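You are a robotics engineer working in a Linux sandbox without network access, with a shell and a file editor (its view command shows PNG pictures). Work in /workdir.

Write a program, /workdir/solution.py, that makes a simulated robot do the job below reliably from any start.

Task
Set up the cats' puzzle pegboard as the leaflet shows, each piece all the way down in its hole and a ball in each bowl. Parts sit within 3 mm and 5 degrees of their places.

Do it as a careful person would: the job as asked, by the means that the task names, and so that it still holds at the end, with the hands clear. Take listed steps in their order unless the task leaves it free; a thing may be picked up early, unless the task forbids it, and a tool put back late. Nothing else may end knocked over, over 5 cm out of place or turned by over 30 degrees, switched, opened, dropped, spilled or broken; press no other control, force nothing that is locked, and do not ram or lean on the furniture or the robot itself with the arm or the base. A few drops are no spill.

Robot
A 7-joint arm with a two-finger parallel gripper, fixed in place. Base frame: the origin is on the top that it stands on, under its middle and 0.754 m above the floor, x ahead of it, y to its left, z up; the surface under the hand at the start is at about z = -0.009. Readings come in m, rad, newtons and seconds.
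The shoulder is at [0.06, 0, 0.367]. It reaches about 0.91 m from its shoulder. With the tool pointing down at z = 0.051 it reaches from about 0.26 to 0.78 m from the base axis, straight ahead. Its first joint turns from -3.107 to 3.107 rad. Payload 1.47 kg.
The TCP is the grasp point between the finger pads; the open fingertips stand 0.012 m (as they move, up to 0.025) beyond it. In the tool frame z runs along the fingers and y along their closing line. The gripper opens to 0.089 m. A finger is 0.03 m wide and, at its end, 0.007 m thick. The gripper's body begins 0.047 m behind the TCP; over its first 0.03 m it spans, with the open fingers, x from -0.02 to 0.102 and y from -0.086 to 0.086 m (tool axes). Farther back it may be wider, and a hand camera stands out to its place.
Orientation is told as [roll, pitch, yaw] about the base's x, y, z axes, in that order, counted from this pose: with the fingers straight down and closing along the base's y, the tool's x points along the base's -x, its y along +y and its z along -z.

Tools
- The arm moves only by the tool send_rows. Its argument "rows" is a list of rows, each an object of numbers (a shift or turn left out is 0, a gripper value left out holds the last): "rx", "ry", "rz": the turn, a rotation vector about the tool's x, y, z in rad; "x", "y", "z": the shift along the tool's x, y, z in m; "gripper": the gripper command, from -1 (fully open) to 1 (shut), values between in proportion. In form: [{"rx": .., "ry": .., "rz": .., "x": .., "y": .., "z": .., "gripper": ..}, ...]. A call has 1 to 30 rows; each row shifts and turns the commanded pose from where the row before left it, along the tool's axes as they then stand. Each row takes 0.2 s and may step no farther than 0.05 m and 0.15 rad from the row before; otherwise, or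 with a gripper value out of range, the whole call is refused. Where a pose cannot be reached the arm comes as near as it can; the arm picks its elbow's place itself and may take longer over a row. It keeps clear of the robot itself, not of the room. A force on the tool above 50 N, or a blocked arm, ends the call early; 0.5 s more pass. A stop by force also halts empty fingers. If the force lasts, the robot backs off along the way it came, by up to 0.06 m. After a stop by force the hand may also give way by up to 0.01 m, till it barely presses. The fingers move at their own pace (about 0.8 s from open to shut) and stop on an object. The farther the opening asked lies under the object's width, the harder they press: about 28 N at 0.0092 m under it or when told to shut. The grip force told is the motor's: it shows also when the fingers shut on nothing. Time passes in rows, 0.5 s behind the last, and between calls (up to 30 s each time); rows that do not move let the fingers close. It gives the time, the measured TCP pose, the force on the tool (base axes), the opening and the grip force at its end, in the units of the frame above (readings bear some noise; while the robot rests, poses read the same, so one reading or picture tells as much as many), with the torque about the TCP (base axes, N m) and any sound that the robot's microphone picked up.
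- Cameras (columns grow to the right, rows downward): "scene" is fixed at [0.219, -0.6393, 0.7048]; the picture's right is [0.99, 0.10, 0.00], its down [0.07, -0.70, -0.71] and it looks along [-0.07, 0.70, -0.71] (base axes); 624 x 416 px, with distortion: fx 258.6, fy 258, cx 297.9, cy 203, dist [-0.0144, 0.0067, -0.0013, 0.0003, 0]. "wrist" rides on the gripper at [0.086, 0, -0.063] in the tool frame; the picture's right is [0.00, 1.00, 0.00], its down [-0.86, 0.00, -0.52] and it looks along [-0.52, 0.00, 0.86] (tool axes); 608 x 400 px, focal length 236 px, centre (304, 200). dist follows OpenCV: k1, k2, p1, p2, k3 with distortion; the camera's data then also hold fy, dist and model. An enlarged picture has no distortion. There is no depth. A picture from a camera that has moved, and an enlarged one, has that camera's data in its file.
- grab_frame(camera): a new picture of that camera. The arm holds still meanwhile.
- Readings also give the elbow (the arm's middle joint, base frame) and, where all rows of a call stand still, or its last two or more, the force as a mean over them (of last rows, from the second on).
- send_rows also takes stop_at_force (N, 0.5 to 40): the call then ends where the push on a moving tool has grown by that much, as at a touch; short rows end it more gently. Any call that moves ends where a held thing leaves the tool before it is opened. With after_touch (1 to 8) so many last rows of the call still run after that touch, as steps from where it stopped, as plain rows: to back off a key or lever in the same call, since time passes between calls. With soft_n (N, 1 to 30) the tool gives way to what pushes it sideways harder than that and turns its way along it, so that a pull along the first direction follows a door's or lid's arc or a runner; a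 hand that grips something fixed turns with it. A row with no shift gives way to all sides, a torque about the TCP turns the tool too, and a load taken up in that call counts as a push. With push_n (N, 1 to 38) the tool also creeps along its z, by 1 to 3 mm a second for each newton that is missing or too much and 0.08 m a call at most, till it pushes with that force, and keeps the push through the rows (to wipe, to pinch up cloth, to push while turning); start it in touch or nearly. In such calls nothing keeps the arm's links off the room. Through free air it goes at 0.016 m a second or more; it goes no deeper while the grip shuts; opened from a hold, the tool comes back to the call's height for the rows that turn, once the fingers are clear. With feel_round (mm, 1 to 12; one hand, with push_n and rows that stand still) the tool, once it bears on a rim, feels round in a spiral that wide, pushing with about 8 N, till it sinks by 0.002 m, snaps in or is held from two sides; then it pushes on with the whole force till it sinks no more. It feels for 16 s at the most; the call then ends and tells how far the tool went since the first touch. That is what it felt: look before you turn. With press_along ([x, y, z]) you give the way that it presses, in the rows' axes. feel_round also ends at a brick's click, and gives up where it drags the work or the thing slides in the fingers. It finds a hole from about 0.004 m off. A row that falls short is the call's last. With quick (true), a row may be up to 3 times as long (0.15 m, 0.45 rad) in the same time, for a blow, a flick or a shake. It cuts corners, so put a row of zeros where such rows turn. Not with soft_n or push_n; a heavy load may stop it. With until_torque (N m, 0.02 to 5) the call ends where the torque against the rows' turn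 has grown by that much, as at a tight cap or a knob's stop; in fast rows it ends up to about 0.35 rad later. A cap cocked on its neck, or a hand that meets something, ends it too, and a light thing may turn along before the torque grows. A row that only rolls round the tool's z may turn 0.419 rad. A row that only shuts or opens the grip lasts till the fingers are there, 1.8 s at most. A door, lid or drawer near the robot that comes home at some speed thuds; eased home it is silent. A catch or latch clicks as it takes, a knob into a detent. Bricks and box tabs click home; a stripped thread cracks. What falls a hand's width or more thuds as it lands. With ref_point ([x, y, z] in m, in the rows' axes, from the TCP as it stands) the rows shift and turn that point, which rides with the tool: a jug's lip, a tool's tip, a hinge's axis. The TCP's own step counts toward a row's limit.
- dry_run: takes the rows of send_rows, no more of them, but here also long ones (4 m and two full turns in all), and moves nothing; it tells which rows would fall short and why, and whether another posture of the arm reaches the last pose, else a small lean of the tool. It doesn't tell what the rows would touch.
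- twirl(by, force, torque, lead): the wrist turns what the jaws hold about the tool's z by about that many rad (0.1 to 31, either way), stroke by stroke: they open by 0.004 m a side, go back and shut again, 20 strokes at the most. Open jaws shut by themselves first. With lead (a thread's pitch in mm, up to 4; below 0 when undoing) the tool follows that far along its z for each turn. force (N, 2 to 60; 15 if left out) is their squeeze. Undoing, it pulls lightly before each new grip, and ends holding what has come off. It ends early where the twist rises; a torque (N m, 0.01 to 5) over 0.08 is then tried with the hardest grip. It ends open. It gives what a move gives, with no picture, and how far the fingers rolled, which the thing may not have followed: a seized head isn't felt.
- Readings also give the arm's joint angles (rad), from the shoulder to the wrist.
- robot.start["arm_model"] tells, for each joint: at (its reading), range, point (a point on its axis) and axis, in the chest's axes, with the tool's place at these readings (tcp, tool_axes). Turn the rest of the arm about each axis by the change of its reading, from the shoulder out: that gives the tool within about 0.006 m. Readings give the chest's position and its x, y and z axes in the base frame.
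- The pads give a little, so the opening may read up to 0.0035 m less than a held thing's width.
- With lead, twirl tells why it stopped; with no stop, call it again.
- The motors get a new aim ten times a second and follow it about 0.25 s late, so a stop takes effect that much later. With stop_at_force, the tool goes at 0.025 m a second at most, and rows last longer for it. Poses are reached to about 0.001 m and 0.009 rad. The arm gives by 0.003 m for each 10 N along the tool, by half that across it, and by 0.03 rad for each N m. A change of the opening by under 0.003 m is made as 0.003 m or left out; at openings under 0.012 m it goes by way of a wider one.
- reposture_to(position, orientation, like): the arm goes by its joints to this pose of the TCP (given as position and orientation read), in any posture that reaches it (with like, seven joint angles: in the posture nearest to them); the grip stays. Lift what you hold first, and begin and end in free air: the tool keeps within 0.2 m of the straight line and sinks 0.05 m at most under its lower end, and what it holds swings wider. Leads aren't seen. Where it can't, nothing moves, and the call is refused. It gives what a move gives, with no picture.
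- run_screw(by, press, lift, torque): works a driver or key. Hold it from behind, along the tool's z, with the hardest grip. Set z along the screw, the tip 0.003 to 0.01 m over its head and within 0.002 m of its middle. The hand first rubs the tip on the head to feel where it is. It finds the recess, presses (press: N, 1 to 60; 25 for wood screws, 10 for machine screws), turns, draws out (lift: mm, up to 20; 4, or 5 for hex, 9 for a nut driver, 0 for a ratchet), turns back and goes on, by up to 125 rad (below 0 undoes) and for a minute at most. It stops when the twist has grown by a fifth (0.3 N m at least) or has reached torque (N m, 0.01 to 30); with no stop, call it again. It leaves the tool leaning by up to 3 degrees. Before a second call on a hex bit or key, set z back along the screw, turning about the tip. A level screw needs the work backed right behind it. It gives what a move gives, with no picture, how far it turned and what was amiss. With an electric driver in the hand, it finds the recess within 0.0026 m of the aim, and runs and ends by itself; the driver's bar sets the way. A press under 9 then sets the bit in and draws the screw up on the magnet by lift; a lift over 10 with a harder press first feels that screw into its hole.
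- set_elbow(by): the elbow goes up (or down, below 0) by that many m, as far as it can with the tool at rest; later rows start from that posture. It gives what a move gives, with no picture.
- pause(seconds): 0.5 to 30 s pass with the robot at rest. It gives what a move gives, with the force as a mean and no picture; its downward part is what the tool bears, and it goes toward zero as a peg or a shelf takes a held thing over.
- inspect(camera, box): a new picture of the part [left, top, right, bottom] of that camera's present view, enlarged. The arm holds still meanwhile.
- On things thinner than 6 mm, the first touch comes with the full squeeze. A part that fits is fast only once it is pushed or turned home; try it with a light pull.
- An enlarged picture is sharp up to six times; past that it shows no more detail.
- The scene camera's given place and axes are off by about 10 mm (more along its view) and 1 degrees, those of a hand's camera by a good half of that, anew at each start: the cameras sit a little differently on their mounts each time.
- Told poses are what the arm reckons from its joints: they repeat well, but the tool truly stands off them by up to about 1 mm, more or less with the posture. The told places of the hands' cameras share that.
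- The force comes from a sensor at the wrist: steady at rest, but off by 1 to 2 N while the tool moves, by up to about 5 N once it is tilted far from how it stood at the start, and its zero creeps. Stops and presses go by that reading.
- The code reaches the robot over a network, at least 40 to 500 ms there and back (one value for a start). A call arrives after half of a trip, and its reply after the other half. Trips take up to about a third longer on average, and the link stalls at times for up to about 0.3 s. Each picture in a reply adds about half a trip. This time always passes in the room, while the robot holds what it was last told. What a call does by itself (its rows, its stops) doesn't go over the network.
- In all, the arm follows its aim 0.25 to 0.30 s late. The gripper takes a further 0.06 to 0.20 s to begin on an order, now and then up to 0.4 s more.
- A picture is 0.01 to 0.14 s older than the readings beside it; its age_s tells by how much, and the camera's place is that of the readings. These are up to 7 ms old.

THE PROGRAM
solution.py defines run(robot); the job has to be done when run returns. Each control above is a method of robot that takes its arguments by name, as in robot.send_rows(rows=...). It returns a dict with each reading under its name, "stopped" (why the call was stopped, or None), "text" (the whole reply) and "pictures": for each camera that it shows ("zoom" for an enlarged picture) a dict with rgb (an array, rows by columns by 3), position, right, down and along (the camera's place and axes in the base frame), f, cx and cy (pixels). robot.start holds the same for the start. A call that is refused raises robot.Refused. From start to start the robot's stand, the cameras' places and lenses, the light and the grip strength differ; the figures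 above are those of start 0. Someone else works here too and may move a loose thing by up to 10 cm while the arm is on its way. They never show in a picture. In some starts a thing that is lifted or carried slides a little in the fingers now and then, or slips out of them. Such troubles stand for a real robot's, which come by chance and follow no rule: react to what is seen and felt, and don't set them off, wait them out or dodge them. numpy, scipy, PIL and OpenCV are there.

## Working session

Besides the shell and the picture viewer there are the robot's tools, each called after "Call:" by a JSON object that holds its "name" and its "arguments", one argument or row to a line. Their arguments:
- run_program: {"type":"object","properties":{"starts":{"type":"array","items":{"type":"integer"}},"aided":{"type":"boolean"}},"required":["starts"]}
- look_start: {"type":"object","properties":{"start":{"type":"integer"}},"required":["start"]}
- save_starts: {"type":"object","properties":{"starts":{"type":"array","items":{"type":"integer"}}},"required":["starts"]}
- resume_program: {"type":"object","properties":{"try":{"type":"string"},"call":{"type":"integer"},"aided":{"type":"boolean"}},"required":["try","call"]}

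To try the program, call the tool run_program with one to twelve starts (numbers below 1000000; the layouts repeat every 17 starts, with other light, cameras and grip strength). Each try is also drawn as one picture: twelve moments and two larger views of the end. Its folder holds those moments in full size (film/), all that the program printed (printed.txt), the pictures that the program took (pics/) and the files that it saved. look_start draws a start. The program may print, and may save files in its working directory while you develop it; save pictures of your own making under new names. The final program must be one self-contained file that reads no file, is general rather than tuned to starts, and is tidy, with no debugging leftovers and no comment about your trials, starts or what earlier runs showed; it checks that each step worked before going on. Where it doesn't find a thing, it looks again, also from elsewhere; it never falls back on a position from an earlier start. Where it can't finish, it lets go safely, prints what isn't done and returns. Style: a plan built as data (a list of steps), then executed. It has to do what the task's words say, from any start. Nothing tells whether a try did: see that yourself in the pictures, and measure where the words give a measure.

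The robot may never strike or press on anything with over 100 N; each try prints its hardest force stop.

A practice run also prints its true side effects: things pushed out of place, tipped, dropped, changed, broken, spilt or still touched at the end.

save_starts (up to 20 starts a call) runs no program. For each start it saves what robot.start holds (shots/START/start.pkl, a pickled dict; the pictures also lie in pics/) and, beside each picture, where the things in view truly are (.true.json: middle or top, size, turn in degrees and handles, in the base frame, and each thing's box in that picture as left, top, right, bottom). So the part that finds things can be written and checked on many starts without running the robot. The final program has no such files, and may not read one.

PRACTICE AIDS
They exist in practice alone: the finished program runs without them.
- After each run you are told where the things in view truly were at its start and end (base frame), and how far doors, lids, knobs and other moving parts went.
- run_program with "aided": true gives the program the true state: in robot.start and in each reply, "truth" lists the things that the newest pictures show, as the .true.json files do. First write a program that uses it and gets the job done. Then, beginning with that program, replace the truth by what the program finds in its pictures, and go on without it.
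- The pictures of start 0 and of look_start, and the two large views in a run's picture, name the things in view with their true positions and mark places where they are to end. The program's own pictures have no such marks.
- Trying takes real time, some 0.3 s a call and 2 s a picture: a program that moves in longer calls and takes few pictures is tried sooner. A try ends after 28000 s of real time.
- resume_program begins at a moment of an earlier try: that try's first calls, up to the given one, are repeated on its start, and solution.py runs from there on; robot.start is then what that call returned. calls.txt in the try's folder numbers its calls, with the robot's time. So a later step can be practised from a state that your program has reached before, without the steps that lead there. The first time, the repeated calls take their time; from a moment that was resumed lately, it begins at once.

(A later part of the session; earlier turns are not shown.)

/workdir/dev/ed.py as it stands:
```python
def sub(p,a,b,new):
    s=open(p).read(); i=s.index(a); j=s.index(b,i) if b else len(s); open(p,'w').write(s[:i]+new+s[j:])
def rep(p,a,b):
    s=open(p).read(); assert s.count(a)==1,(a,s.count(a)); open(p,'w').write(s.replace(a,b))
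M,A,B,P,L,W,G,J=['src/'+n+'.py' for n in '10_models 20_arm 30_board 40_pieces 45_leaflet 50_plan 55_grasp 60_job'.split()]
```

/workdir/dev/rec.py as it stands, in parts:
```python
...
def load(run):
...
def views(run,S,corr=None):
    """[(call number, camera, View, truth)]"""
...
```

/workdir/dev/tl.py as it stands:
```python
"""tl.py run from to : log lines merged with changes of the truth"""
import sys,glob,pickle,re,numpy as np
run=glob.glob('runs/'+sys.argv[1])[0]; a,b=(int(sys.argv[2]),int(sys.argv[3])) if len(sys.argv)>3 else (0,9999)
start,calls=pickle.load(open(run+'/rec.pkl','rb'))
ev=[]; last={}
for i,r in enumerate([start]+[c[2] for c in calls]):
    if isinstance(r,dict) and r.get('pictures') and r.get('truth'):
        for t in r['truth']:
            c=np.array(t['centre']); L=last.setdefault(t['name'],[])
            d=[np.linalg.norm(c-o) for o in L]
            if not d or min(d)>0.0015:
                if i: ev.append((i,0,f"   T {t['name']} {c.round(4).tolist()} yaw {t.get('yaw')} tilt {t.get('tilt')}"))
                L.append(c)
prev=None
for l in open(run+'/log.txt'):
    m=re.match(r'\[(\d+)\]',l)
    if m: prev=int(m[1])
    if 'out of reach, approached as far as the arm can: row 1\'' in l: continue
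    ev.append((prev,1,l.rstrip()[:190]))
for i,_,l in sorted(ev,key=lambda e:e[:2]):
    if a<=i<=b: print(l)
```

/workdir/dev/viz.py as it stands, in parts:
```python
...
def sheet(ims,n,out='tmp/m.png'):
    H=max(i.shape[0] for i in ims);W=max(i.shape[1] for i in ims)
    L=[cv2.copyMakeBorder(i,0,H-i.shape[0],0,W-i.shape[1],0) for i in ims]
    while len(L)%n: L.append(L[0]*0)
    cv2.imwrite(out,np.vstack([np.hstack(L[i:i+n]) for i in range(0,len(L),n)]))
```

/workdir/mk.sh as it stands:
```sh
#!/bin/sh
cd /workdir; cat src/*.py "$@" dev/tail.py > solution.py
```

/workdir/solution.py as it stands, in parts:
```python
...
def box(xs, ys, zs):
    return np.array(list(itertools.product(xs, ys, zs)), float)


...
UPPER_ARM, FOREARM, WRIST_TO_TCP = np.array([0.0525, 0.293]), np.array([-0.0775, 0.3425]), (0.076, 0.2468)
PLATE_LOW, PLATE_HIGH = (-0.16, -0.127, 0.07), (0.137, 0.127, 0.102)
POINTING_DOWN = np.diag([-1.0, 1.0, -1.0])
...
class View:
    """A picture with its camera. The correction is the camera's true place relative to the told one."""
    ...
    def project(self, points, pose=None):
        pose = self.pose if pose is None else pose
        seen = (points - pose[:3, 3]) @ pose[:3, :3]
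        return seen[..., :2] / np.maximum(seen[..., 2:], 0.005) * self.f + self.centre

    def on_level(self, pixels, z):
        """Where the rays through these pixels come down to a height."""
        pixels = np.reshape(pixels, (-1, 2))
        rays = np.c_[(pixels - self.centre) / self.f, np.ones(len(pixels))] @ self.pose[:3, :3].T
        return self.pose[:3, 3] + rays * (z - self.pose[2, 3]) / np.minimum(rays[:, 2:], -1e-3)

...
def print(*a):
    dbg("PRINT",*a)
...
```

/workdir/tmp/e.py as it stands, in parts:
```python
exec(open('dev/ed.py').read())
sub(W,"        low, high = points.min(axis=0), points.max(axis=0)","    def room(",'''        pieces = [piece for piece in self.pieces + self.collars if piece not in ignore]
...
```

```bash
cd /workdir && cat dev/show.py && cat dev/tail.py && sed -n 1,110p src/30_board.py
```

```text
"""show.py run call... : montage of the pictures taken at or right before these recorder call numbers"""
import sys; sys.path[:0]=['.','dev']
import rec,viz,cv2,glob
run=glob.glob('runs/'+sys.argv[1]+'*')[0]; sc=float(sys.argv[2]); start,calls=rec.load(run); ims=[]
for c in map(int,sys.argv[3:]):
    i=c-1
    while not(isinstance(calls[i][2],dict) and calls[i][2].get('pictures')): i-=1
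    im=list(calls[i][2]['pictures'].values())[0]['rgb'][...,::-1].copy(); im=cv2.resize(im,None,fx=sc,fy=sc,interpolation=cv2.INTER_AREA); cv2.putText(im,str(i+1),(3,14),0,.5,(0,0,255),1); ims.append(im)
viz.sheet(ims,min(len(ims),int(3/sc)))


# ---- development recorder
import pickle as _pk, time as _tm, traceback as _tb
np.set_printoptions(suppress=True, linewidth=200)
_KNOWN={'time_s','position','orientation','wrist_force','wrist_torque','finger_gap','finger_force','joint angles','elbow',"joints allow a turn about the tool's z of",'chest position','chest axes','mean force'}
_LOG=[]; _REC=[]
def dbg(*a):
    _LOG.append(f"[{len(_REC)}] "+" ".join(str(x) for x in a))
LAST=[0]
def versus_truth(kind,pose):
    m=apply(pose,kind.middle); T=[t for t in _ROBOT.truth or [] if t['name']==kind.name]
    tilt=np.degrees(np.arccos(min(1,pose[2,2])))*bool(kind.pegs)
    if not T: return f"@{m.round(4)} tilt {tilt:.0f}"
    t=min(T,key=lambda t:norm(t['centre']-m))
    return f"| err {((m-t['centre'])/MM).round(1)} tilt {tilt:.0f}/{t.get('tilt')}"
_print=print
def print(*a):
    dbg("PRINT",*a)
class _Rec:
    def __init__(s,r): s._r=r; s.start=r.start; s.Refused=r.Refused; s.truth=r.start.get('truth')
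    def __getattr__(s,n):
        def f(**k):
            try: r=getattr(s._r,n)(**k)
            except s.Refused as e:
                _REC.append((n,k,'refused '+str(e))); raise
            _REC.append((n,k,r))
            if r.get('pictures'): s.truth=r.get('truth')
            if n in('send_rows','pause','reposture_to','set_elbow'):
                ex=[l[:110] for l in r['text'].split('\n') if l.split(':')[0] not in _KNOWN and 'changed by as much' not in l and 'so far' not in l]
                if ex: dbg('>>',r['time_s'],ex)
            return r
        return f
_run=run
def run(robot):
    global _ROBOT
    t=_tm.time(); c=_tm.process_time(); _ROBOT=_Rec(robot)
    try: _run(_ROBOT)
    except Exception: dbg('CRASH',_tb.format_exc()); _print('CRASH')
    dbg('real',round(_tm.time()-t),'cpu',round(_tm.process_time()-c))
    open('log.txt','w').write('\n'.join(_LOG)+'\n')
    def slim(r):
        if isinstance(r,dict) and r.get('pictures'):
            r=dict(r); r['pictures']={k:{a:(int(b.astype(np.int64).sum()) if a=='rgb' else b) for a,b in v.items()} for k,v in r['pictures'].items()}
        return r
    _pk.dump((slim(robot.start),[(n,k,slim(r)) for n,k,r in _REC]),open('rec.pkl','wb'))
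    _print('\n'.join([l[:160] for l in _LOG if 'PRINT' in l][-4:]))
# ---------------------------------------------------------------- pictures

class View:
    """A picture with its camera. The correction is the camera's true place relative to the told one."""

    def __init__(self, picture, correction=np.zeros(6), tool=None, gap=None, white=None):
        self.rgb = np.ascontiguousarray(picture["rgb"])
        self.f = picture["f"]
        self.centre = np.array([picture["cx"], picture["cy"]]) - 0.5
        if np.any(picture.get("dist", 0)):
            lens = np.array([[self.f, 0, self.centre[0]], [0, picture["fy"], self.centre[1]], [0, 0, 1]])
            self.rgb = cv2.undistort(self.rgb, lens, np.array(picture["dist"], float), None, self.matrix)
        axes = np.column_stack([picture[name] for name in ("right", "down", "along")])
        self.told = frame(picture["position"], Rotation.from_matrix(axes).as_matrix())
        self.pose = nudged(self.told, correction)
        self.shape = self.rgb.shape[:2]
        self.tool, self.gap, self.white = tool, gap, white
        self.tints = {}

    @property
    def matrix(self):
        return np.array([[self.f, 0, self.centre[0]], [0, self.f, self.centre[1]], [0, 0, 1]])

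    def project(self, points, pose=None):
        pose = self.pose if pose is None else pose
        seen = (points - pose[:3, 3]) @ pose[:3, :3]
        return seen[..., :2] / np.maximum(seen[..., 2:], 0.005) * self.f + self.centre

    def on_level(self, pixels, z):
        """Where the rays through these pixels come down to a height."""
        pixels = np.reshape(pixels, (-1, 2))
        rays = np.c_[(pixels - self.centre) / self.f, np.ones(len(pixels))] @ self.pose[:3, :3].T
        return self.pose[:3, 3] + rays * (z - self.pose[2, 3]) / np.minimum(rays[:, 2:], -1e-3)

    def contains(self, pixels, border=0):
        return np.all((pixels >= border) & (pixels <= np.array(self.shape[::-1]) - 1 - border), axis=-1)

    def colours_at(self, points):
        return sample(self.rgb.astype(np.float32), self.project(points))

    def scale_at(self, point):
        """Pixels per metre."""
        return self.f / max((point - self.pose[:3, 3]) @ self.pose[:3, 2], 0.02)

    @cached_property
    def hue_and_saturation(self):
        balanced = cv2.GaussianBlur((self.rgb / self.white).astype(np.float32), (0, 0), 0.8)
        hue, saturation, value = cv2.split(cv2.cvtColor(balanced, cv2.COLOR_RGB2HSV))
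        return hue, saturation * value / (value + 0.02)

    @cached_property
    def slopes(self):
        """Products of the gradients (xx, xy, yy) of light and of colour, in units of what the picture's grain gives."""
        image = cv2.GaussianBlur(np.sqrt(self.rgb.astype(np.float32) + 10), (0, 0), 0.9)
        layers = []
        for layer in (image, 16 * image / image.mean(axis=2, keepdims=True)):
            dx, dy = (cv2.Sobel(layer, -1, *order) for order in ((1, 0), (0, 1)))
            xx, xy, yy = (np.sum(a * b, axis=2) for a, b in ((dx, dx), (dx, dy), (dy, dy)))
            layers.append(np.dstack([xx, xy, yy]) / (np.percentile(xx + yy, 30) + 0.02))
        return np.dstack(layers)

    def tint(self, colour):
        """How well each pixel suits a colour, from 0 to 1."""
        if colour not in self.tints:
            hue, saturation = self.hue_and_saturation
            expected = colour.hue + colour.drift * np.clip((saturation - 0.55) / 0.1, 0, 1)
            in_hue = 1 - abs((hue - expected + 180) % 360 - 180) / colour.tolerance
            in_saturation = np.minimum(saturation - colour.palest, colour.deepest - saturation)
            self.tints[colour] = np.clip(0.5 + np.minimum(2 * in_hue, 8 * in_saturation), 0, 1)
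        return self.tints[colour]

    def filled(self, colour):
        """The patches of a colour, with the glints and shadows inside them closed."""
        patches = cv2.morphologyEx(np.uint8(self.tint(colour) > 0.5), cv2.MORPH_CLOSE, disc(2))
        contours = cv2.findContours(patches, cv2.RETR_EXTERNAL, cv2.CHAIN_APPROX_SIMPLE)[0]
        return cv2.drawContours(patches, contours, -1, 1, -1).astype(np.float32)

    def mask(self, parts, pose=np.eye(4), grow=0):
        """The pixels that convex parts at this pose cover."""
        mask = np.zeros(self.shape, np.uint8)
        for part in parts:
            points = apply(pose, part)
            if ((points - self.pose[:3, 3]) @ self.pose[:3, 2]).max() > 0.01:
                hull = cv2.convexHull(np.clip(self.project(points), -8000, 8000).astype(np.float32))
                cv2.fillConvexPoly(mask, np.round(hull * 4).astype(np.int32), 1, shift=2)
        return grown(mask, grow)


def sample(image, pixels):
    flat = np.clip(pixels, -9, 9999).reshape(-1, 2).T[::-1]
    layers = [map_coordinates(layer, flat, order=1, mode="nearest", output=np.float32)
              for layer in np.atleast_3d(image).transpose(2, 0, 1)]
    return np.stack(layers, axis=-1).reshape(pixels.shape[:-1] + image.shape[2:])


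def disc(radius):
    return cv2.getStructuringElement(cv2.MORPH_ELLIPSE, (2 * int(radius) + 1,) * 2)


def grown(mask, radius):
    return cv2.dilate(mask.astype(np.uint8), disc(radius)) > 0


def dark_spots(rgb, radius):
    """Middles of dark spots on a bright ground, up to about this radius in pixels."""
    grey = cv2.GaussianBlur(rgb[..., 1].astype(np.float32), (0, 0), 0.6)
    ground = cv2.morphologyEx(grey, cv2.MORPH_CLOSE, disc(radius))
    dark = (grey < 0.72 * ground) & (ground > 0.45 * np.percentile(grey, 98))
    _, _, stats, middles = cv2.connectedComponentsWithStats(dark.astype(np.uint8))
    width, height, area = stats[1:, 2:].T
```

```bash
cd /workdir && cat dev/rec.py dev/viz.py && cat > /tmp/p.py <<'E'
import sys; sys.path[:0]=['.','dev']
import solution as S, rec, cv2, numpy as np, itertools
start,calls=rec.load('runs/021_start2')
ims=[]
for pic in (calls[78][2]['pictures']['wrist'],start['pictures']['scene']):
    v=S.View(pic); im=cv2.resize(v.rgb[...,::-1],None,fx=1.5,fy=1.5); im=np.uint8(255*(im/255)**.6)
    C=S.box(*zip(S.PLATE_LOW,S.PLATE_HIGH))
    for a,b in itertools.combinations(C,2):
        if (a!=b).sum()==1:
            P=v.project(np.linspace(a,b,30))*1.5
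            for p in P:
                if abs(p).max()<3000: cv2.circle(im,tuple(p.astype(int).tolist()),1,(0,255,0),-1)
    ims.append(im[:600,:900])
cv2.imwrite('tmp/m.png',np.hstack(ims))
for i in range(104,112): print(i+1,calls[i][0],calls[i][2]['text'][:400] if isinstance(calls[i][2],dict) else calls[i][2], calls[i][1].get('rows',[{}])[0].get('gripper'))
E
python /tmp/p.py
```

```text
"""load(run) -> (start, calls); calls = [(name, kwargs, reply)], pictures re-attached from pics/ by checksum"""
import pickle,glob,numpy as np
from PIL import Image
def load(run):
    start,calls=pickle.load(open(f'{run}/rec.pkl','rb'))
    ims={}
    for f in glob.glob(f'{run}/pics/*.png'):
        a=np.array(Image.open(f).convert('RGB')); ims[int(a.astype(np.int64).sum())]=(a,f)
    for r in [start]+[c[2] for c in calls]:
        if isinstance(r,dict):
            for p in (r.get('pictures') or {}).values(): p['rgb'],p['file']=ims.get(p['rgb'],(None,None))
    return start,calls
def views(run,S,corr=None):
    """[(call number, camera, View, truth)]"""
    import re
    start,calls=load(run)
    if corr is None:
        l=[l for l in open(f'{run}/log.txt') if 'calibrate' in l][-1]; x=np.array(l.split('[')[2].split(']')[0].split(),float); corr=x[:6]; board=S.frame(x[6:9],S.turn(x[9]*S.Z))
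    class R: pass
    R.start=start; arm=S.Arm(R); out=[]
    for i,(n,k,r) in enumerate(calls):
        if not isinstance(r,dict): continue
        if 'position' in r: arm.reading=r
        if r.get('pictures'):
            p=list(r['pictures'].values())[0]
            v=S.View(p,corr,arm.pose,arm.gap) if k['camera']=='wrist' else S.View(p)
            v.file=p['file']; out.append((i+1,k['camera'],v,r.get('truth')))
    return out,board,start
import cv2,numpy as np
def draw(S,v,items,img=None,sc=1):
    img=cv2.resize(v.rgb[...,::-1],None,fx=sc,fy=sc,interpolation=cv2.INTER_CUBIC) if img is None else img
    img=np.uint8(255*(img/255.)**.7)
    for k,p,c in items:
        pts=S.model_edges(v,k,p)[0]
        for u in (v.project(S.apply(p,pts))+.5)*sc-.5:
            if 0<=u[0]<img.shape[1]-1 and 0<=u[1]<img.shape[0]-1: cv2.circle(img,(int(round(u[0])),int(round(u[1]))),int(sc>1.2),c,-1)
    return img
def sheet(ims,n,out='tmp/m.png'):
    H=max(i.shape[0] for i in ims);W=max(i.shape[1] for i in ims)
    L=[cv2.copyMakeBorder(i,0,H-i.shape[0],0,W-i.shape[1],0) for i in ims]
    while len(L)%n: L.append(L[0]*0)
    cv2.imwrite(out,np.vstack([np.hstack(L[i:i+n]) for i in range(0,len(L),n)]))
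105 dry_run every row is in reach 0.009009009009009139
106 dry_run would fall short: row 13, 14, 15, 16 (row 13: the arm would meet the robot's body; short by 0.066 m and 0.0 rad; another posture of the arm reaches the last pose) 0.18918918918918914
107 dry_run would fall short: row 13 (row 13: the arm would meet the robot's body; short by 0.066 m and 0.0 rad; no clear posture reaches the last pose from here) 0.009009009009009139
108 dry_run would fall short: row 13, 14, 15 (row 13: the arm would meet the robot's body; short by 0.064 m and 0.0 rad; another posture of the arm reaches the last pose) 0.18918918918918914
109 dry_run would fall short: row 13 (row 13: the arm would meet the robot's body; short by 0.064 m and 0.0 rad; no clear posture reaches the last pose from here) 0.009009009009009139
110 dry_run would fall short: row 18, 19, 20, 21 (row 18: the arm would meet the robot's body; short by 0.066 m and 0.0 rad; another posture of the arm reaches the last pose) 0.18918918918918914
111 dry_run would fall short: row 18 (row 18: the arm would meet the robot's body; short by 0.066 m and 0.0 rad; no clear posture reaches the last pose from here) 0.009009009009009139
112 dry_run would fall short: row 10, 11, 12 (row 10: the arm would meet the robot's body; short by 0.065 m and 0.0 rad; another posture of the arm reaches the last pose) 0.18918918918918914
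```

View /workdir/tmp/m.png

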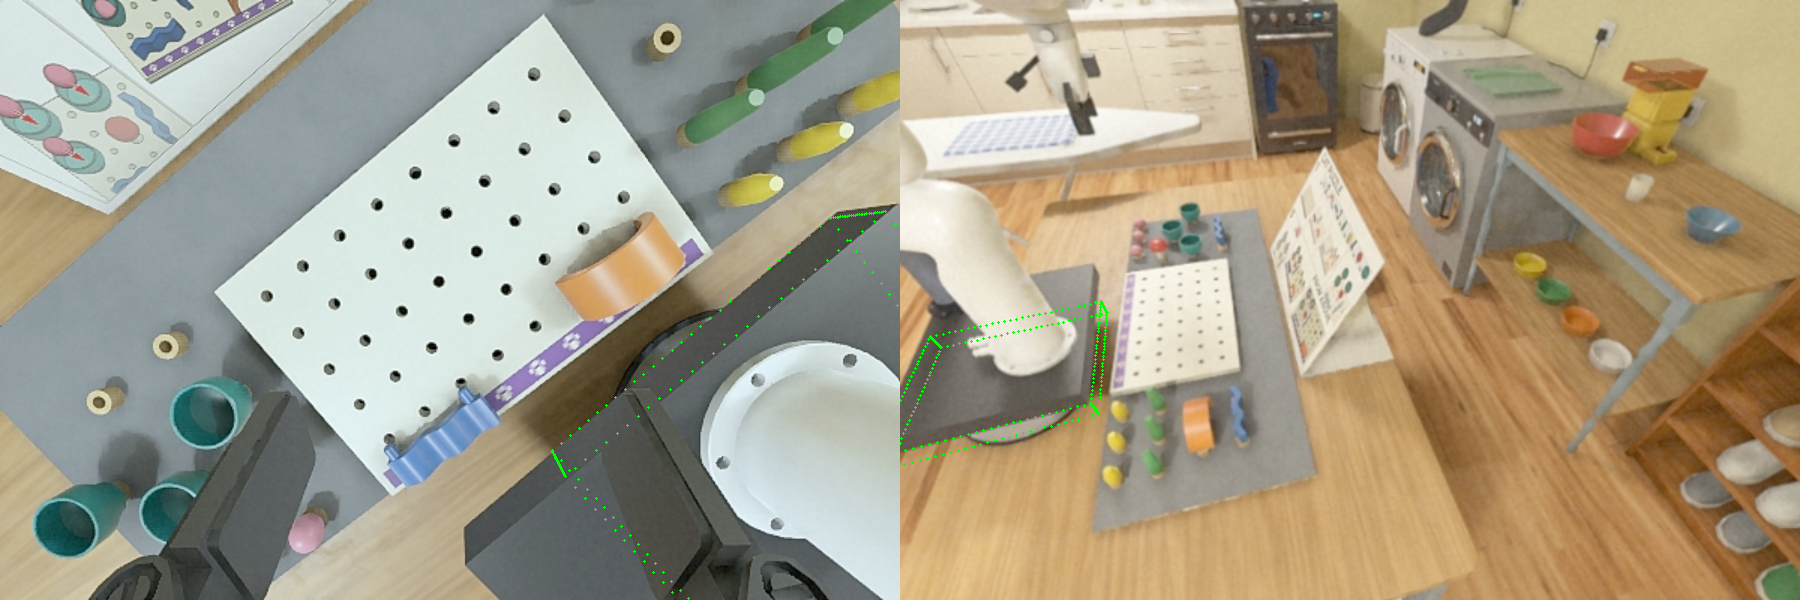

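```bash
cd /workdir && cat > /tmp/p.py <<'E'
import sys; sys.path[:0]=['.','dev']
import solution as S, rec, cv2, numpy as np, itertools, pickle, viz
V,board,start=rec.views('runs/021_start2',S)
v=[v for i,c,v,t in V if i==79][0]
for px,z in (((465,527),.07),((466,564),.102),((833,217),.07),((884,208),.102)):
    print(px,v.on_level(np.array(px)/1.5,z).round(4))
lo,hi=(-0.16,-0.127,0.07),(0.137,0.187,0.102)
ims=[]
for n in (0,1,3,4,5,6,7,8,9,10,11,12):
    st=pickle.load(open(f'shots/{n}/start.pkl','rb'))
    v=S.View(st['pictures']['scene']); im=v.rgb[...,::-1]; im=np.uint8(255*(im/255)**.7).copy()
    C=S.box(*zip(lo,hi))
    for a,b in itertools.combinations(C,2):
        if (a!=b).sum()==1:
            for p in v.project(np.linspace(a,b,14)):
                if abs(p).max()<3000: cv2.circle(im,tuple(p.astype(int).tolist()),1,(0,255,0),-1)
    c=v.project(np.array([0,0.03,.08])).astype(int); x0,y0=np.clip(c-(140,110),0,(624-280,416-220))
    ims.append(cv2.resize(im[y0:y0+220,x0:x0+280],None,fx=1.4,fy=1.4))
viz.sheet(ims,4)
E
python /tmp/p.py
```

```text
(465, 527) [[0.1375 0.2145 0.07  ]]
(466, 564) [[0.1372 0.2151 0.102 ]]
(833, 217) [[ 0.1375 -0.1238  0.07  ]]
(884, 208) [[ 0.1411 -0.1219  0.102 ]]
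```

View /workdir/tmp/m.png

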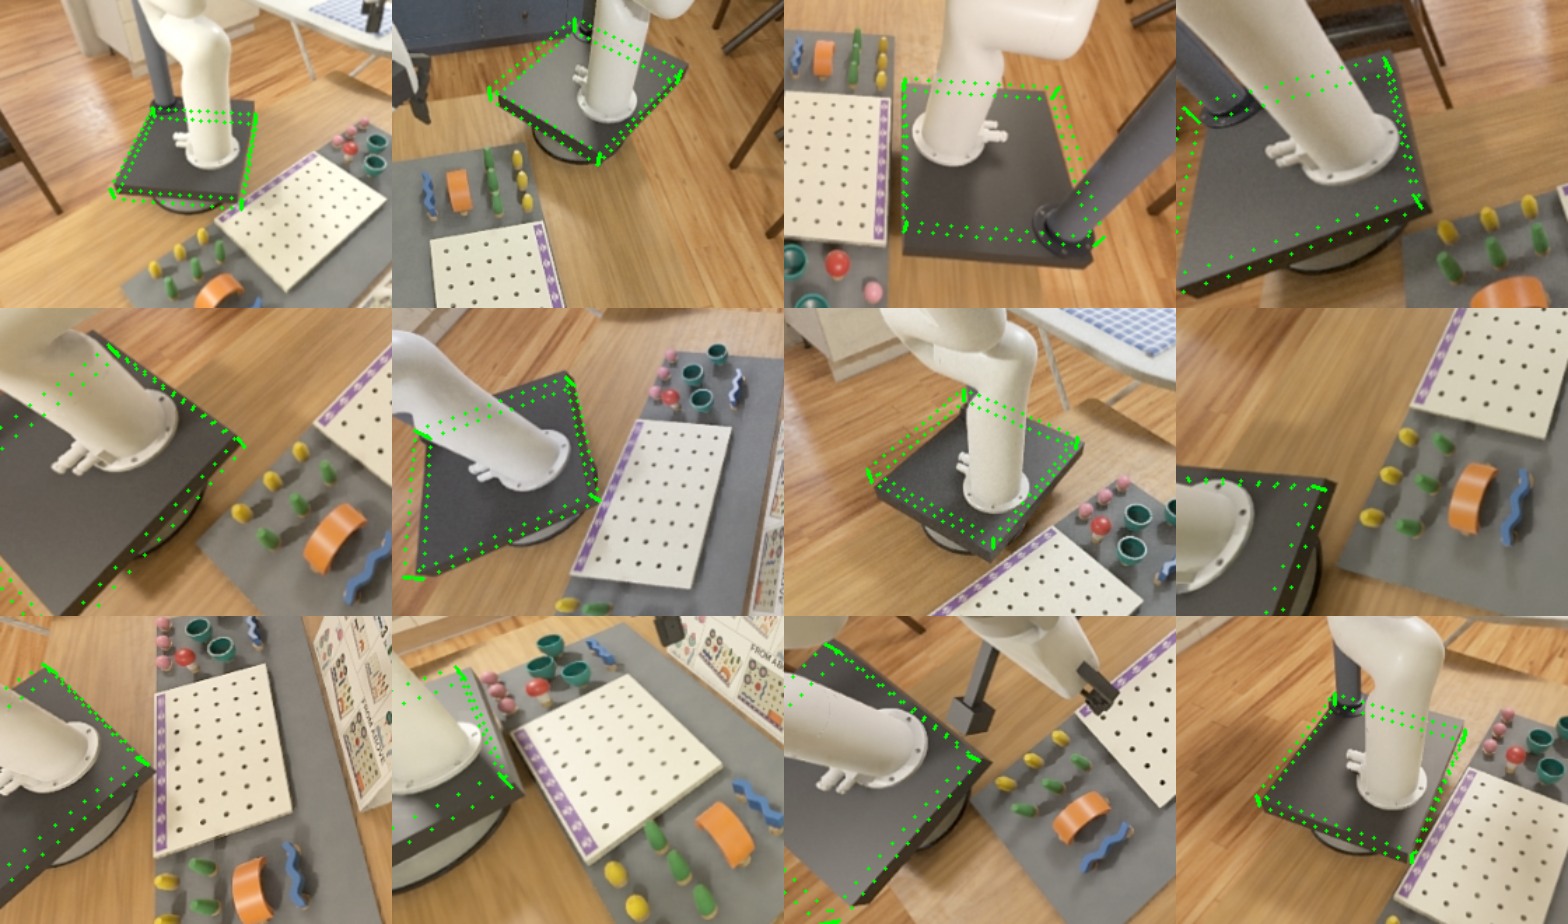

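```bash
cd /workdir && python - <<'E'
exec(open('dev/ed.py').read())
rep(M,"PLATE_LOW, PLATE_HIGH = (-0.16, -0.127, 0.07), (0.137, 0.127, 0.102)","PLATE_LOW, PLATE_HIGH = (-0.145, -0.125, 0.07), (0.137, 0.215, 0.102)")
E
./mk.sh dev/e11.py; cat > /tmp/p.py <<'E'
import sys; sys.path[:0]=['.','dev']
import solution as S, rec, cv2, numpy as np, itertools, pickle, viz
V,board,start=rec.views('runs/021_start2',S)
v=[v for i,c,v,t in V if i==79][0]
for px,z in (((660,332),.0),((620,380),.0),((710,310),.0)):
    p=v.on_level(np.array(px)/1.5,z)[0]; print(p.round(4),np.hypot(*p[:2]))
E
python /tmp/p.py; for s in 5 6 9 16 3 85 11; do echo == $s; grep -E "DROPPED|PRINT" runs/021_start$s/log.txt | cut -c1-130; grep -c "robot's body" runs/021_start$s/log.txt; done
```

```text
[ 0.1167 -0.0076  0.    ] 0.11690962127386634
[0.1065 0.0477 0.    ] 0.1166673280678486
[ 0.102  -0.0535  0.    ] 0.11518069296061262
== 5
[68] DROPPED wavy rib 12 30
[70] PRINT The wavy rib: it is not in the fingers.
[287] DROPPED tall cone 19 22
[289] PRINT The tall cone: it is not in the fingers.
[523] PRINT The tall cone: it is not in the fingers.
[539] PRINT The tall cone: it is not where it was seen.
[836] DROPPED short cone 9 18
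[838] PRINT The short cone: it is not in the fingers.
[940] DROPPED toadstool peg 1 14
[942] PRINT The toadstool peg: it is not in the fingers.
[1001] PRINT FAILED toadstool peg at column 3, row 3
[1014] PRINT The paw bowl: it is not in the fingers.
[1030] DROPPED paw bowl 8 28
[1032] PRINT The paw bowl: it is not in the fingers.
[1169] PRINT unfilled ['wavy rib at column 2, row 1', 'toadstool peg at column 3, row 3']
0
== 6
[59] DROPPED arched tunnel 16 20
[61] PRINT The arched tunnel: it is not in the fingers.
[133] PRINT FAILED arched tunnel at column 7, row 1
[188] DROPPED tall cone 15 18
[190] PRINT The tall cone: it is not in the fingers.
[252] PRINT FAILED tall cone at column 8, row 5
[283] DROPPED short cone 13 16
[285] PRINT The short cone: it is not in the fingers.
[349] DROPPED toadstool peg 7 14
[351] PRINT The toadstool peg: it is not in the fingers.
[579] PRINT unfilled ['arched tunnel at column 7, row 1', 'tall cone at column 8, row 5']
4
== 9
[48] DROPPED arched tunnel 8 22
[50] PRINT The arched tunnel: it is not in the fingers.
[67] PRINT The arched tunnel: the fingers met something on their way to it.
[79] PRINT The arched tunnel: it is not where it was seen.
[111] PRINT FAILED arched tunnel at column 7, row 1
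[148] DROPPED wavy rib 16 28
[150] PRINT The wavy rib: it is not in the fingers.
[194] PRINT The wavy rib: it is not in the fingers.
[212] PRINT The wavy rib: it is not where it was seen.
[345] PRINT FAILED tall cone at column 8, row 5
[431] DROPPED toadstool peg 0 14
[433] PRINT The toadstool peg: it is not in the fingers.
[447] PRINT The toadstool peg: it is not where it was seen.
[629] PRINT unfilled ['arched tunnel at column 7, row 1', 'tall cone at column 8, row 5']
0
== 16
[54] DROPPED arched tunnel 5 18
[56] PRINT The arched tunnel: it is not in the fingers.
[238] DROPPED short cone 11 24
[240] PRINT The short cone: it is not in the fingers.
[304] PRINT The toadstool peg: it is not where it was seen.
[320] DROPPED toadstool peg 5 16
[322] PRINT The toadstool peg: it is not in the fingers.
[338] PRINT The toadstool peg: it is not where it was seen.
[394] PRINT FAILED toadstool peg at column 3, row 3
[428] DROPPED paw bowl 5 16
[430] PRINT The paw bowl: it is not in the fingers.
[497] DROPPED rattle ball 10 13
[499] PRINT The rattle ball: it is not in the fingers.
[552] PRINT unfilled ['wavy rib at column 2, row 1', 'toadstool peg at column 3, row 3']
1
== 3
[168] DROPPED wavy rib 16 28
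[170] PRINT The wavy rib: it is not in the fingers.
[245] DROPPED tall cone 4 20
[247] PRINT The tall cone: it is not in the fingers.
[640] DROPPED toadstool peg 6 14
[642] PRINT The toadstool peg: it is not in the fingers.
[712] DROPPED paw bowl 2 6
[714] PRINT The paw bowl: it is not in the fingers.
[745] PRINT The paw bowl: the fingers met something on their way to it.
[852] DROPPED rattle ball 0 21
[854] PRINT The rattle ball: it is not in the fingers.
[907] PRINT unfilled []
12
== 85
[114] DROPPED arched tunnel 26 35
[116] PRINT The arched tunnel: it is not in the fingers.
[450] DROPPED paw bowl 11 25
[452] PRINT The paw bowl: it is not in the fingers.
[548] PRINT unfilled []
22
== 11
[81] DROPPED wavy rib 26 30
[83] PRINT The wavy rib: it is not in the fingers.
[484] DROPPED rattle ball 0 13
[486] PRINT The rattle ball: it is not in the fingers.
[824] PRINT FAILED rattle ball at column 3, row 5
[827] PRINT unfilled ['rattle ball at column 3, row 5']
24
```

```bash
cd /workdir && python dev/tl.py 021_start5 60 290 | grep -vE "sight|    at|>>|gripped|rests" | cut -c1-170 | head -70
```

```text
[62] measure wavy rib 0.95 [ 0.3 -0.2  0. ] 0.002 h -0.3 | err [-0.   0.3  0.4] tilt 0/0
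[68] DROPPED wavy rib 12 30
[68] setback it is not in the fingers
[68] forget wavy rib [ 0.311 -0.339  0.058]
[70] PRINT The wavy rib: it is not in the fingers.
   T wavy rib [0.279, -0.325, 0.031] yaw 178.0 tilt 90
[78] any wavy rib [(0.91, -0.01), (0.91, -0.01), (0.63, -0.0), (0.62, -0.02), (0.51, 0.38)]
[78] found wavy rib True | err [-0.6 -0.3  1.8] tilt 91/90
[79] transfer wavy rib cost [3.   0.28 0.15] pick [-1.01  0.38  0.05  0.67 -0.48  0.97] drop [-1.14  0.41  0.07 -0.69  0.38  1.07]
[84] measure wavy rib 0.95 [ 0.5  0.7 -1.1] 0.058 h 0.8 | err [-0.2  0.4  1.2] tilt 89/90
   T wavy rib [0.209, -0.381, 0.08] yaw 151.0 tilt 90
[91] holes 3
   T wavy rib [0.209, -0.38, 0.054] yaw 45.0 tilt 90
[97] measure wavy rib 0.94 [1.3 1.2 0.2] 0.042 h -0.9 | err [3.4 0.  1.4] tilt 90/90
[100] transfer wavy rib cost [1.17 0.49 0.34] pick [-1.16  0.39  0.06 -0.48 -0.73 -0.5 ] drop [-0.49  0.5   0.05 -0.32  0.62  0.48]
[106] measure wavy rib 0.94 [-2.7  0.5 -0.1] 0.036 h -1.0 | err [-0.   0.6  1.4] tilt 90/90
   T wavy rib [0.488, -0.235, 0.057] yaw -7.0 tilt 24
   T wavy rib [0.49, -0.235, 0.057] yaw -8.0 tilt 24
   T wavy rib [0.491, -0.233, 0.057] yaw -8.0 tilt 24
[142] setback its peg did not find the hole
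[143] other drop [ 0.502 -0.235  0.029] [-0.49  0.5   0.05 -0.33  0.62  0.48]
   T wavy rib [0.489, -0.236, 0.056] yaw -8.0 tilt 23
[174] setback its peg did not find the hole
[175] other drop [ 0.502 -0.235  0.029] [-0.49  0.5   0.05  0.33 -0.62 -2.65]
   T wavy rib [0.516, -0.236, 0.056] yaw 173.0 tilt 23
   T arched tunnel [0.305, -0.221, 0.039] yaw 176.0 tilt 0
   T wavy rib [0.517, -0.237, 0.052] yaw 174.0 tilt 15
   T wavy rib [0.515, -0.236, 0.048] yaw 175.0 tilt 10
[208] setback its peg did not find the hole
[209] other drop [ 0.209 -0.379  0.055] [-1.18  0.4   0.07 -0.49 -0.86 -0.4 ]
   T wavy rib [0.208, -0.392, 0.076] yaw -97.0 tilt 77
   T wavy rib [0.211, -0.38, 0.054] yaw -7.0 tilt 90
[221] measure wavy rib 0.92 [ 1.6  0.9 -0.1] 0.01 h -1.6 | err [-0.3  1.5  1.3] tilt 90/90
[222] transfer wavy rib cost [1.17 0.48 0.34] pick [-1.16  0.39  0.06 -0.46 -0.74 -0.46] drop [-0.49  0.5   0.05 -0.32  0.62  0.48]
[227] measure wavy rib 0.94 [ 0.  -0.3  0. ] 0.002 h -1.3 | err [-0.3  1.2  1.3] tilt 90/90
   T wavy rib [0.502, -0.236, 0.051] yaw -5.0 tilt 0
   T wavy rib [0.504, -0.236, 0.029] yaw -4.0 tilt 0
[241] holes 3
[245] measure wavy rib 0.97 [ 1.3 -0.8 -0. ] 0.007 h 0.0 | err [-0.7 -0.1  0.4] tilt 0/0
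[246] transfer wavy rib cost [0.46 0.06 0.04] pick [-0.62  0.73  0.05  0.09 -0.15  0.56] drop [-0.69  0.46  0.06 -0.14 -0.1  -0.94]
[251] measure wavy rib 0.94 [ 1.2 -0.6  0. ] 0.001 h 1.0 | err [-0.4  0.1  0.4] tilt 0/0
   T wavy rib [0.417, -0.309, 0.052] yaw 85.0 tilt 0
   T wavy rib [0.419, -0.31, 0.029] yaw 86.0 tilt 0
[266] short 5.6 0.014 None
[269] measure wavy rib 0.94 [ 1.9 -0.2 -0. ] 0.005 h -0.2 | err [-0.7  0.3  0.4] tilt 0/0
[273] board moved [ 2.2 -0.   0. ] 0.002
[276] transfer tall cone cost [0.35 0.07 0.  ] pick [-1.57  0.25  0.05  0.    0.    0.79] drop [-0.95  0.47  0.05  0.    0.    0.  ]
[281] measure tall cone 1.0 [0.6 0.2 0. ] 0.0 h -0.8 | err [0.3 0.1 0.6] tilt 0/0
[287] DROPPED tall cone 19 22
[287] setback it is not in the fingers
[287] forget tall cone [ 0.333 -0.384  0.068]
[289] PRINT The tall cone: it is not in the fingers.
```

```bash
cd /workdir && python dev/tl.py 021_start5 290 1010 | grep -E "transfer|PRINT|DROPP|found|forget|no view" | cut -c1-150 | head -70
```

```text
[297] found tall cone True | err [-0.5  0.4  0. ] tilt 94/96
[298] transfer tall cone cost [3.46 0.85 0.15] pick [-0.95  0.49  0.05 -0.5   0.7  -2.53] drop [-0.95  0.49  0.05  0.    0.79 -0.  ]
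[405] transfer tall cone cost [3.46 0.85 0.15] pick [-0.95  0.49  0.05 -0.5   0.7  -2.52] drop [-0.95  0.49  0.05  0.    0.79 -0.  ]
[509] transfer tall cone cost [3.46 0.85 0.15] pick [-0.95  0.49  0.05 -0.5   0.7  -2.52] drop [-0.95  0.49  0.05  0.    0.79 -0.  ]
[521] forget tall cone [ 0.338 -0.382  0.084]
[523] PRINT The tall cone: it is not in the fingers.
[531] found tall cone True | err [-0.3  0.8  0.7] tilt 97/96
[534] transfer tall cone cost [3.46 1.04 0.15] pick [-0.89  0.45  0.05 -0.85 -0.31 -1.22] drop [-0.95  0.49  0.05  0.    0.79 -0.  ]
[539] PRINT The tall cone: it is not where it was seen.
[544] transfer tall cone cost [3.41 0.02 0.36] pick [-0.91  0.45  0.05  0.08  0.03 -1.19] drop [-1.64  0.41  0.04 -0.03  0.09  0.32]
[563] transfer tall cone cost [3.76 0.57 0.47] pick [-1.65  0.4   0.04  0.27 -0.77  0.33] drop [-1.    0.47  0.05  0.85 -0.19 -1.78]
[612] transfer tall cone cost [3.46 0.8  0.15] pick [-1.64  0.4   0.04  0.29 -0.79  0.35] drop [-0.95  0.49  0.05  0.    0.79 -0.  ]
[716] transfer tall cone cost [0.35 0.07 0.  ] pick [-1.13  0.28  0.05  0.    0.    0.52] drop [-0.95  0.47  0.05  0.    0.    0.  ]
[738] transfer tall cone cost [0.35 0.07 0.  ] pick [-1.34  0.26  0.05  0.    0.    0.  ] drop [-0.96  0.41  0.05  0.    0.    0.  ]
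[762] transfer tall cone cost [0.35 0.08 0.01] pick [-1.34  0.4   0.05  0.    0.   -0.52] drop [-1.1   0.42  0.05  0.    0.   -0.52]
[781] transfer short cone cost [0.35 0.07 0.01] pick [-1.    0.23  0.05  0.    0.    0.  ] drop [-0.83  0.47  0.05  0.    0.    0.79]
[805] transfer short cone cost [0.35 0.09 0.01] pick [-1.24  0.2   0.05  0.    0.   -0.52] drop [-0.83  0.41  0.05  0.    0.    0.79]
[824] transfer short cone cost [0.35 0.17 0.  ] pick [-1.54  0.18  0.05  0.    0.   -0.26] drop [-0.98  0.36  0.05  0.    0.    0.  ]
[836] DROPPED short cone 9 18
[836] forget short cone [ 0.191 -0.269  0.06 ]
[838] PRINT The short cone: it is not in the fingers.
[848] found short cone True | err [0.4 0.4 1.7] tilt 89/90
[849] transfer short cone cost [3.8  0.46 0.04] pick [-1.23  0.32  0.04 -0.23 -0.2  -1.89] drop [-1.67  0.39  0.04  0.13 -0.09  0.93]
[869] transfer short cone cost [3.13 0.7  0.12] pick [-1.69  0.4   0.04  0.75 -0.54  0.95] drop [-1.04  0.35  0.05  0.68 -0.14 -1.78]
[928] transfer toadstool peg cost [0.   0.01 0.01] pick [-0.46  0.63  0.06  0.    0.   -0.26] drop [-0.66  0.51  0.06  0.    0.    0.52]
[940] DROPPED toadstool peg 1 14
[940] forget toadstool peg [ 0.582 -0.29   0.065]
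[942] PRINT The toadstool peg: it is not in the fingers.
[952] found toadstool peg True | err [-17.4  -7.2  -8.1] tilt 45/42
[955] transfer paw bowl cost [0. 0. 0.] pick [-0.56  0.66  0.05  0.    0.    0.  ] drop [-1.54  0.38  0.05  0.    0.    0.  ]
[980] transfer wavy rib cost [0.29 0.01 0.07] pick [-0.48  0.51  0.05  0.    0.    0.47] drop [-1.38  0.33  0.05  0.    0.    1.38]
[1001] PRINT FAILED toadstool peg at column 3, row 3
[1002] transfer paw bowl cost [0.   0.   0.02] pick [-1.54  0.39  0.05  0.    0.    0.  ] drop [-0.59  0.57  0.06  0.    0.    1.05]
```

```bash
cd /workdir && python dev/tl.py 021_start5 106 142 | cut -c1-150; python dev/tl.py 021_start5 298 345 | cut -c1-150; python dev/show.py 021_start5 0.75 106 115 313 322 951 952
```

```text
[106] measure wavy rib 0.94 [-2.7  0.5 -0.1] 0.036 h -1.0 | err [-0.   0.6  1.4] tilt 90/90
[110] gripped 0.018 0.0187 27.8 [-2.32  0.98  0.87] [-0.4 -0.2  0. ]
   T wavy rib [0.488, -0.235, 0.057] yaw -7.0 tilt 24
[115] sight [0.9 0.4 5.7] [1.2 3.4 1.5] 0.42 | err [15.2 -0.1  3.5] tilt 4/23
[115] sight [-8.5  5.6  5.9] [-4.2  3.  -8.4] 0.39 | err [6.2 5.7 3.6] tilt 5/23
[120]    at [-0.1  1.  25.1  0. ] [-1.   1.3  0.4]
[121] >> 197.1 ['the tool went since the first touch: [0.0006, -0.0005, 0.0001]']
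[123] sight [-4.8  0.4  0.6] [ 1.2 -0.4 -2.8] 0.43 | err [ 9.1  1.1 -1.8] tilt 2/24
[123] sight [-14.1  -1.9  -1.7] [-2.4 15.2 -2.4] 0.6 | err [-0.4 -0.5 -4.1] tilt 15/24
[123]    at [ 0.2  1.4 25.1  0. ] [-2.53  1.31  8.08]
[129]    at [ 0.3  0.7 25.   0. ] [-0.6  1.2  0.9]
[130] >> 221.7 ['the tool went since the first touch: [0.0006, 0.0002, 0.0]']
   T wavy rib [0.49, -0.235, 0.057] yaw -8.0 tilt 24
[132] sight [-0.2  1.   4.3] [ 2.   1.8 -1. ] 0.45 | err [13.5  0.7  1.9] tilt 2/24
[132] sight [4.2 3.8 9.9] [ 1.3  8.5 -4.4] 0.41 | err [18.   3.3  7.5] tilt 8/24
[132]    at [ 0.9  0.4 25.2  0. ] [-1.92  1.12  8.13]
[138]    at [ 2.   3.3 25.2  0. ] [-0.4  1.3  0.6]
[139] >> 246.1 ['the tool went since the first touch: [0.0001, -0.0003, -0.0001]']
   T wavy rib [0.491, -0.233, 0.057] yaw -8.0 tilt 24
[141] sight [-0.2  0.5  3.7] [ 2.3  1.  -0.7] 0.49 | err [13.8  0.4  1.2] tilt 3/24
[141] sight [-11.7  -1.3   5. ] [-2.3 15.2 -2.4] 0.57 | err [ 2.2 -0.6  2.4] tilt 15/24
[141]    at [ 2.1  3.  24.9  0. ] [-1.9   1.3   8.16]
[142] setback its peg did not find the hole
[298] transfer tall cone cost [3.46 0.85 0.15] pick [-0.95  0.49  0.05 -0.5   0.7  -2.53] drop [-0.95  0.49  0.05  0.    0.79 -0.  ]
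[303] measure tall cone 0.99 [ 0.7 -0.6  0. ] 0.008 h -1.0 | err [0.2 0.1 0. ] tilt 94/96
[306] gripped 0.0216 0.022 27.6 [-0.19  1.44  0.66] [-0.5 -0.2  0.6]
   T tall cone [0.333, -0.383, 0.073] yaw -45.0 tilt 2
[312] sight [-1.9 -0.1 -0.4] [0.5 1.1 0.1] 0.98 | err [-1.5  1.2  0.7] tilt 1/2
[315]    at [ 0.2 -0.2 11.8  6.1] [0.1 0.8 0.9]
   T tall cone [0.335, -0.385, 0.055] yaw -45.0 tilt 2
[319] sight [-1.2 -0.2  0.4] [-0.   2.6  0.1] 0.99 | err [-2.8  1.8  1. ] tilt 3/2
[319] holes 3
[319]    at [-1.6  1.4 12.5  5.6] [0. 1. 1.]
[325]    at [-0.4 -0.3 12.2  5.6] [0.4 0.4 0.4]
   T tall cone [0.335, -0.387, 0.055] yaw -45.0 tilt 5
[329] sight [ 0.3 -0.   0.2] [-0.1 -0.9  0.1] 0.97 | err [-2.4  2.4  1.1] tilt 1/5
[329] holes 2
[329]    at [ 0.2 -1.5 12.4  6.1] [0.5 0.7 0.9]
[333]    at [ 0.   0.2 12.6  6.1] [0.3 1.  0.8]
[337] sight [-0.3 -0.1 -0.1] [-0.1  0.7  0.1] 0.99 | err [-2.8  1.9  1.2] tilt 1/4
[337] holes 3
[337]    at [ 0.1  1.2 12.3  5.7] [0.4 0.5 0.6]
[338] setback its peg did not find the hole
[339] other drop [ 0.333 -0.383  0.044] [-0.95  0.5   0.05 -0.    0.72 -0.01]
   T tall cone [0.335, -0.386, 0.073] yaw -45.0 tilt 5
[343] sight [1.9 0.1 0.2] [ 0.2 -2.3  0.1] 0.97 | err [-1.5  1.   0.6] tilt 2/5
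[345]    at [ 0.4 -0.5 12.4  6.8] [0.3 0.7 0.8]
```

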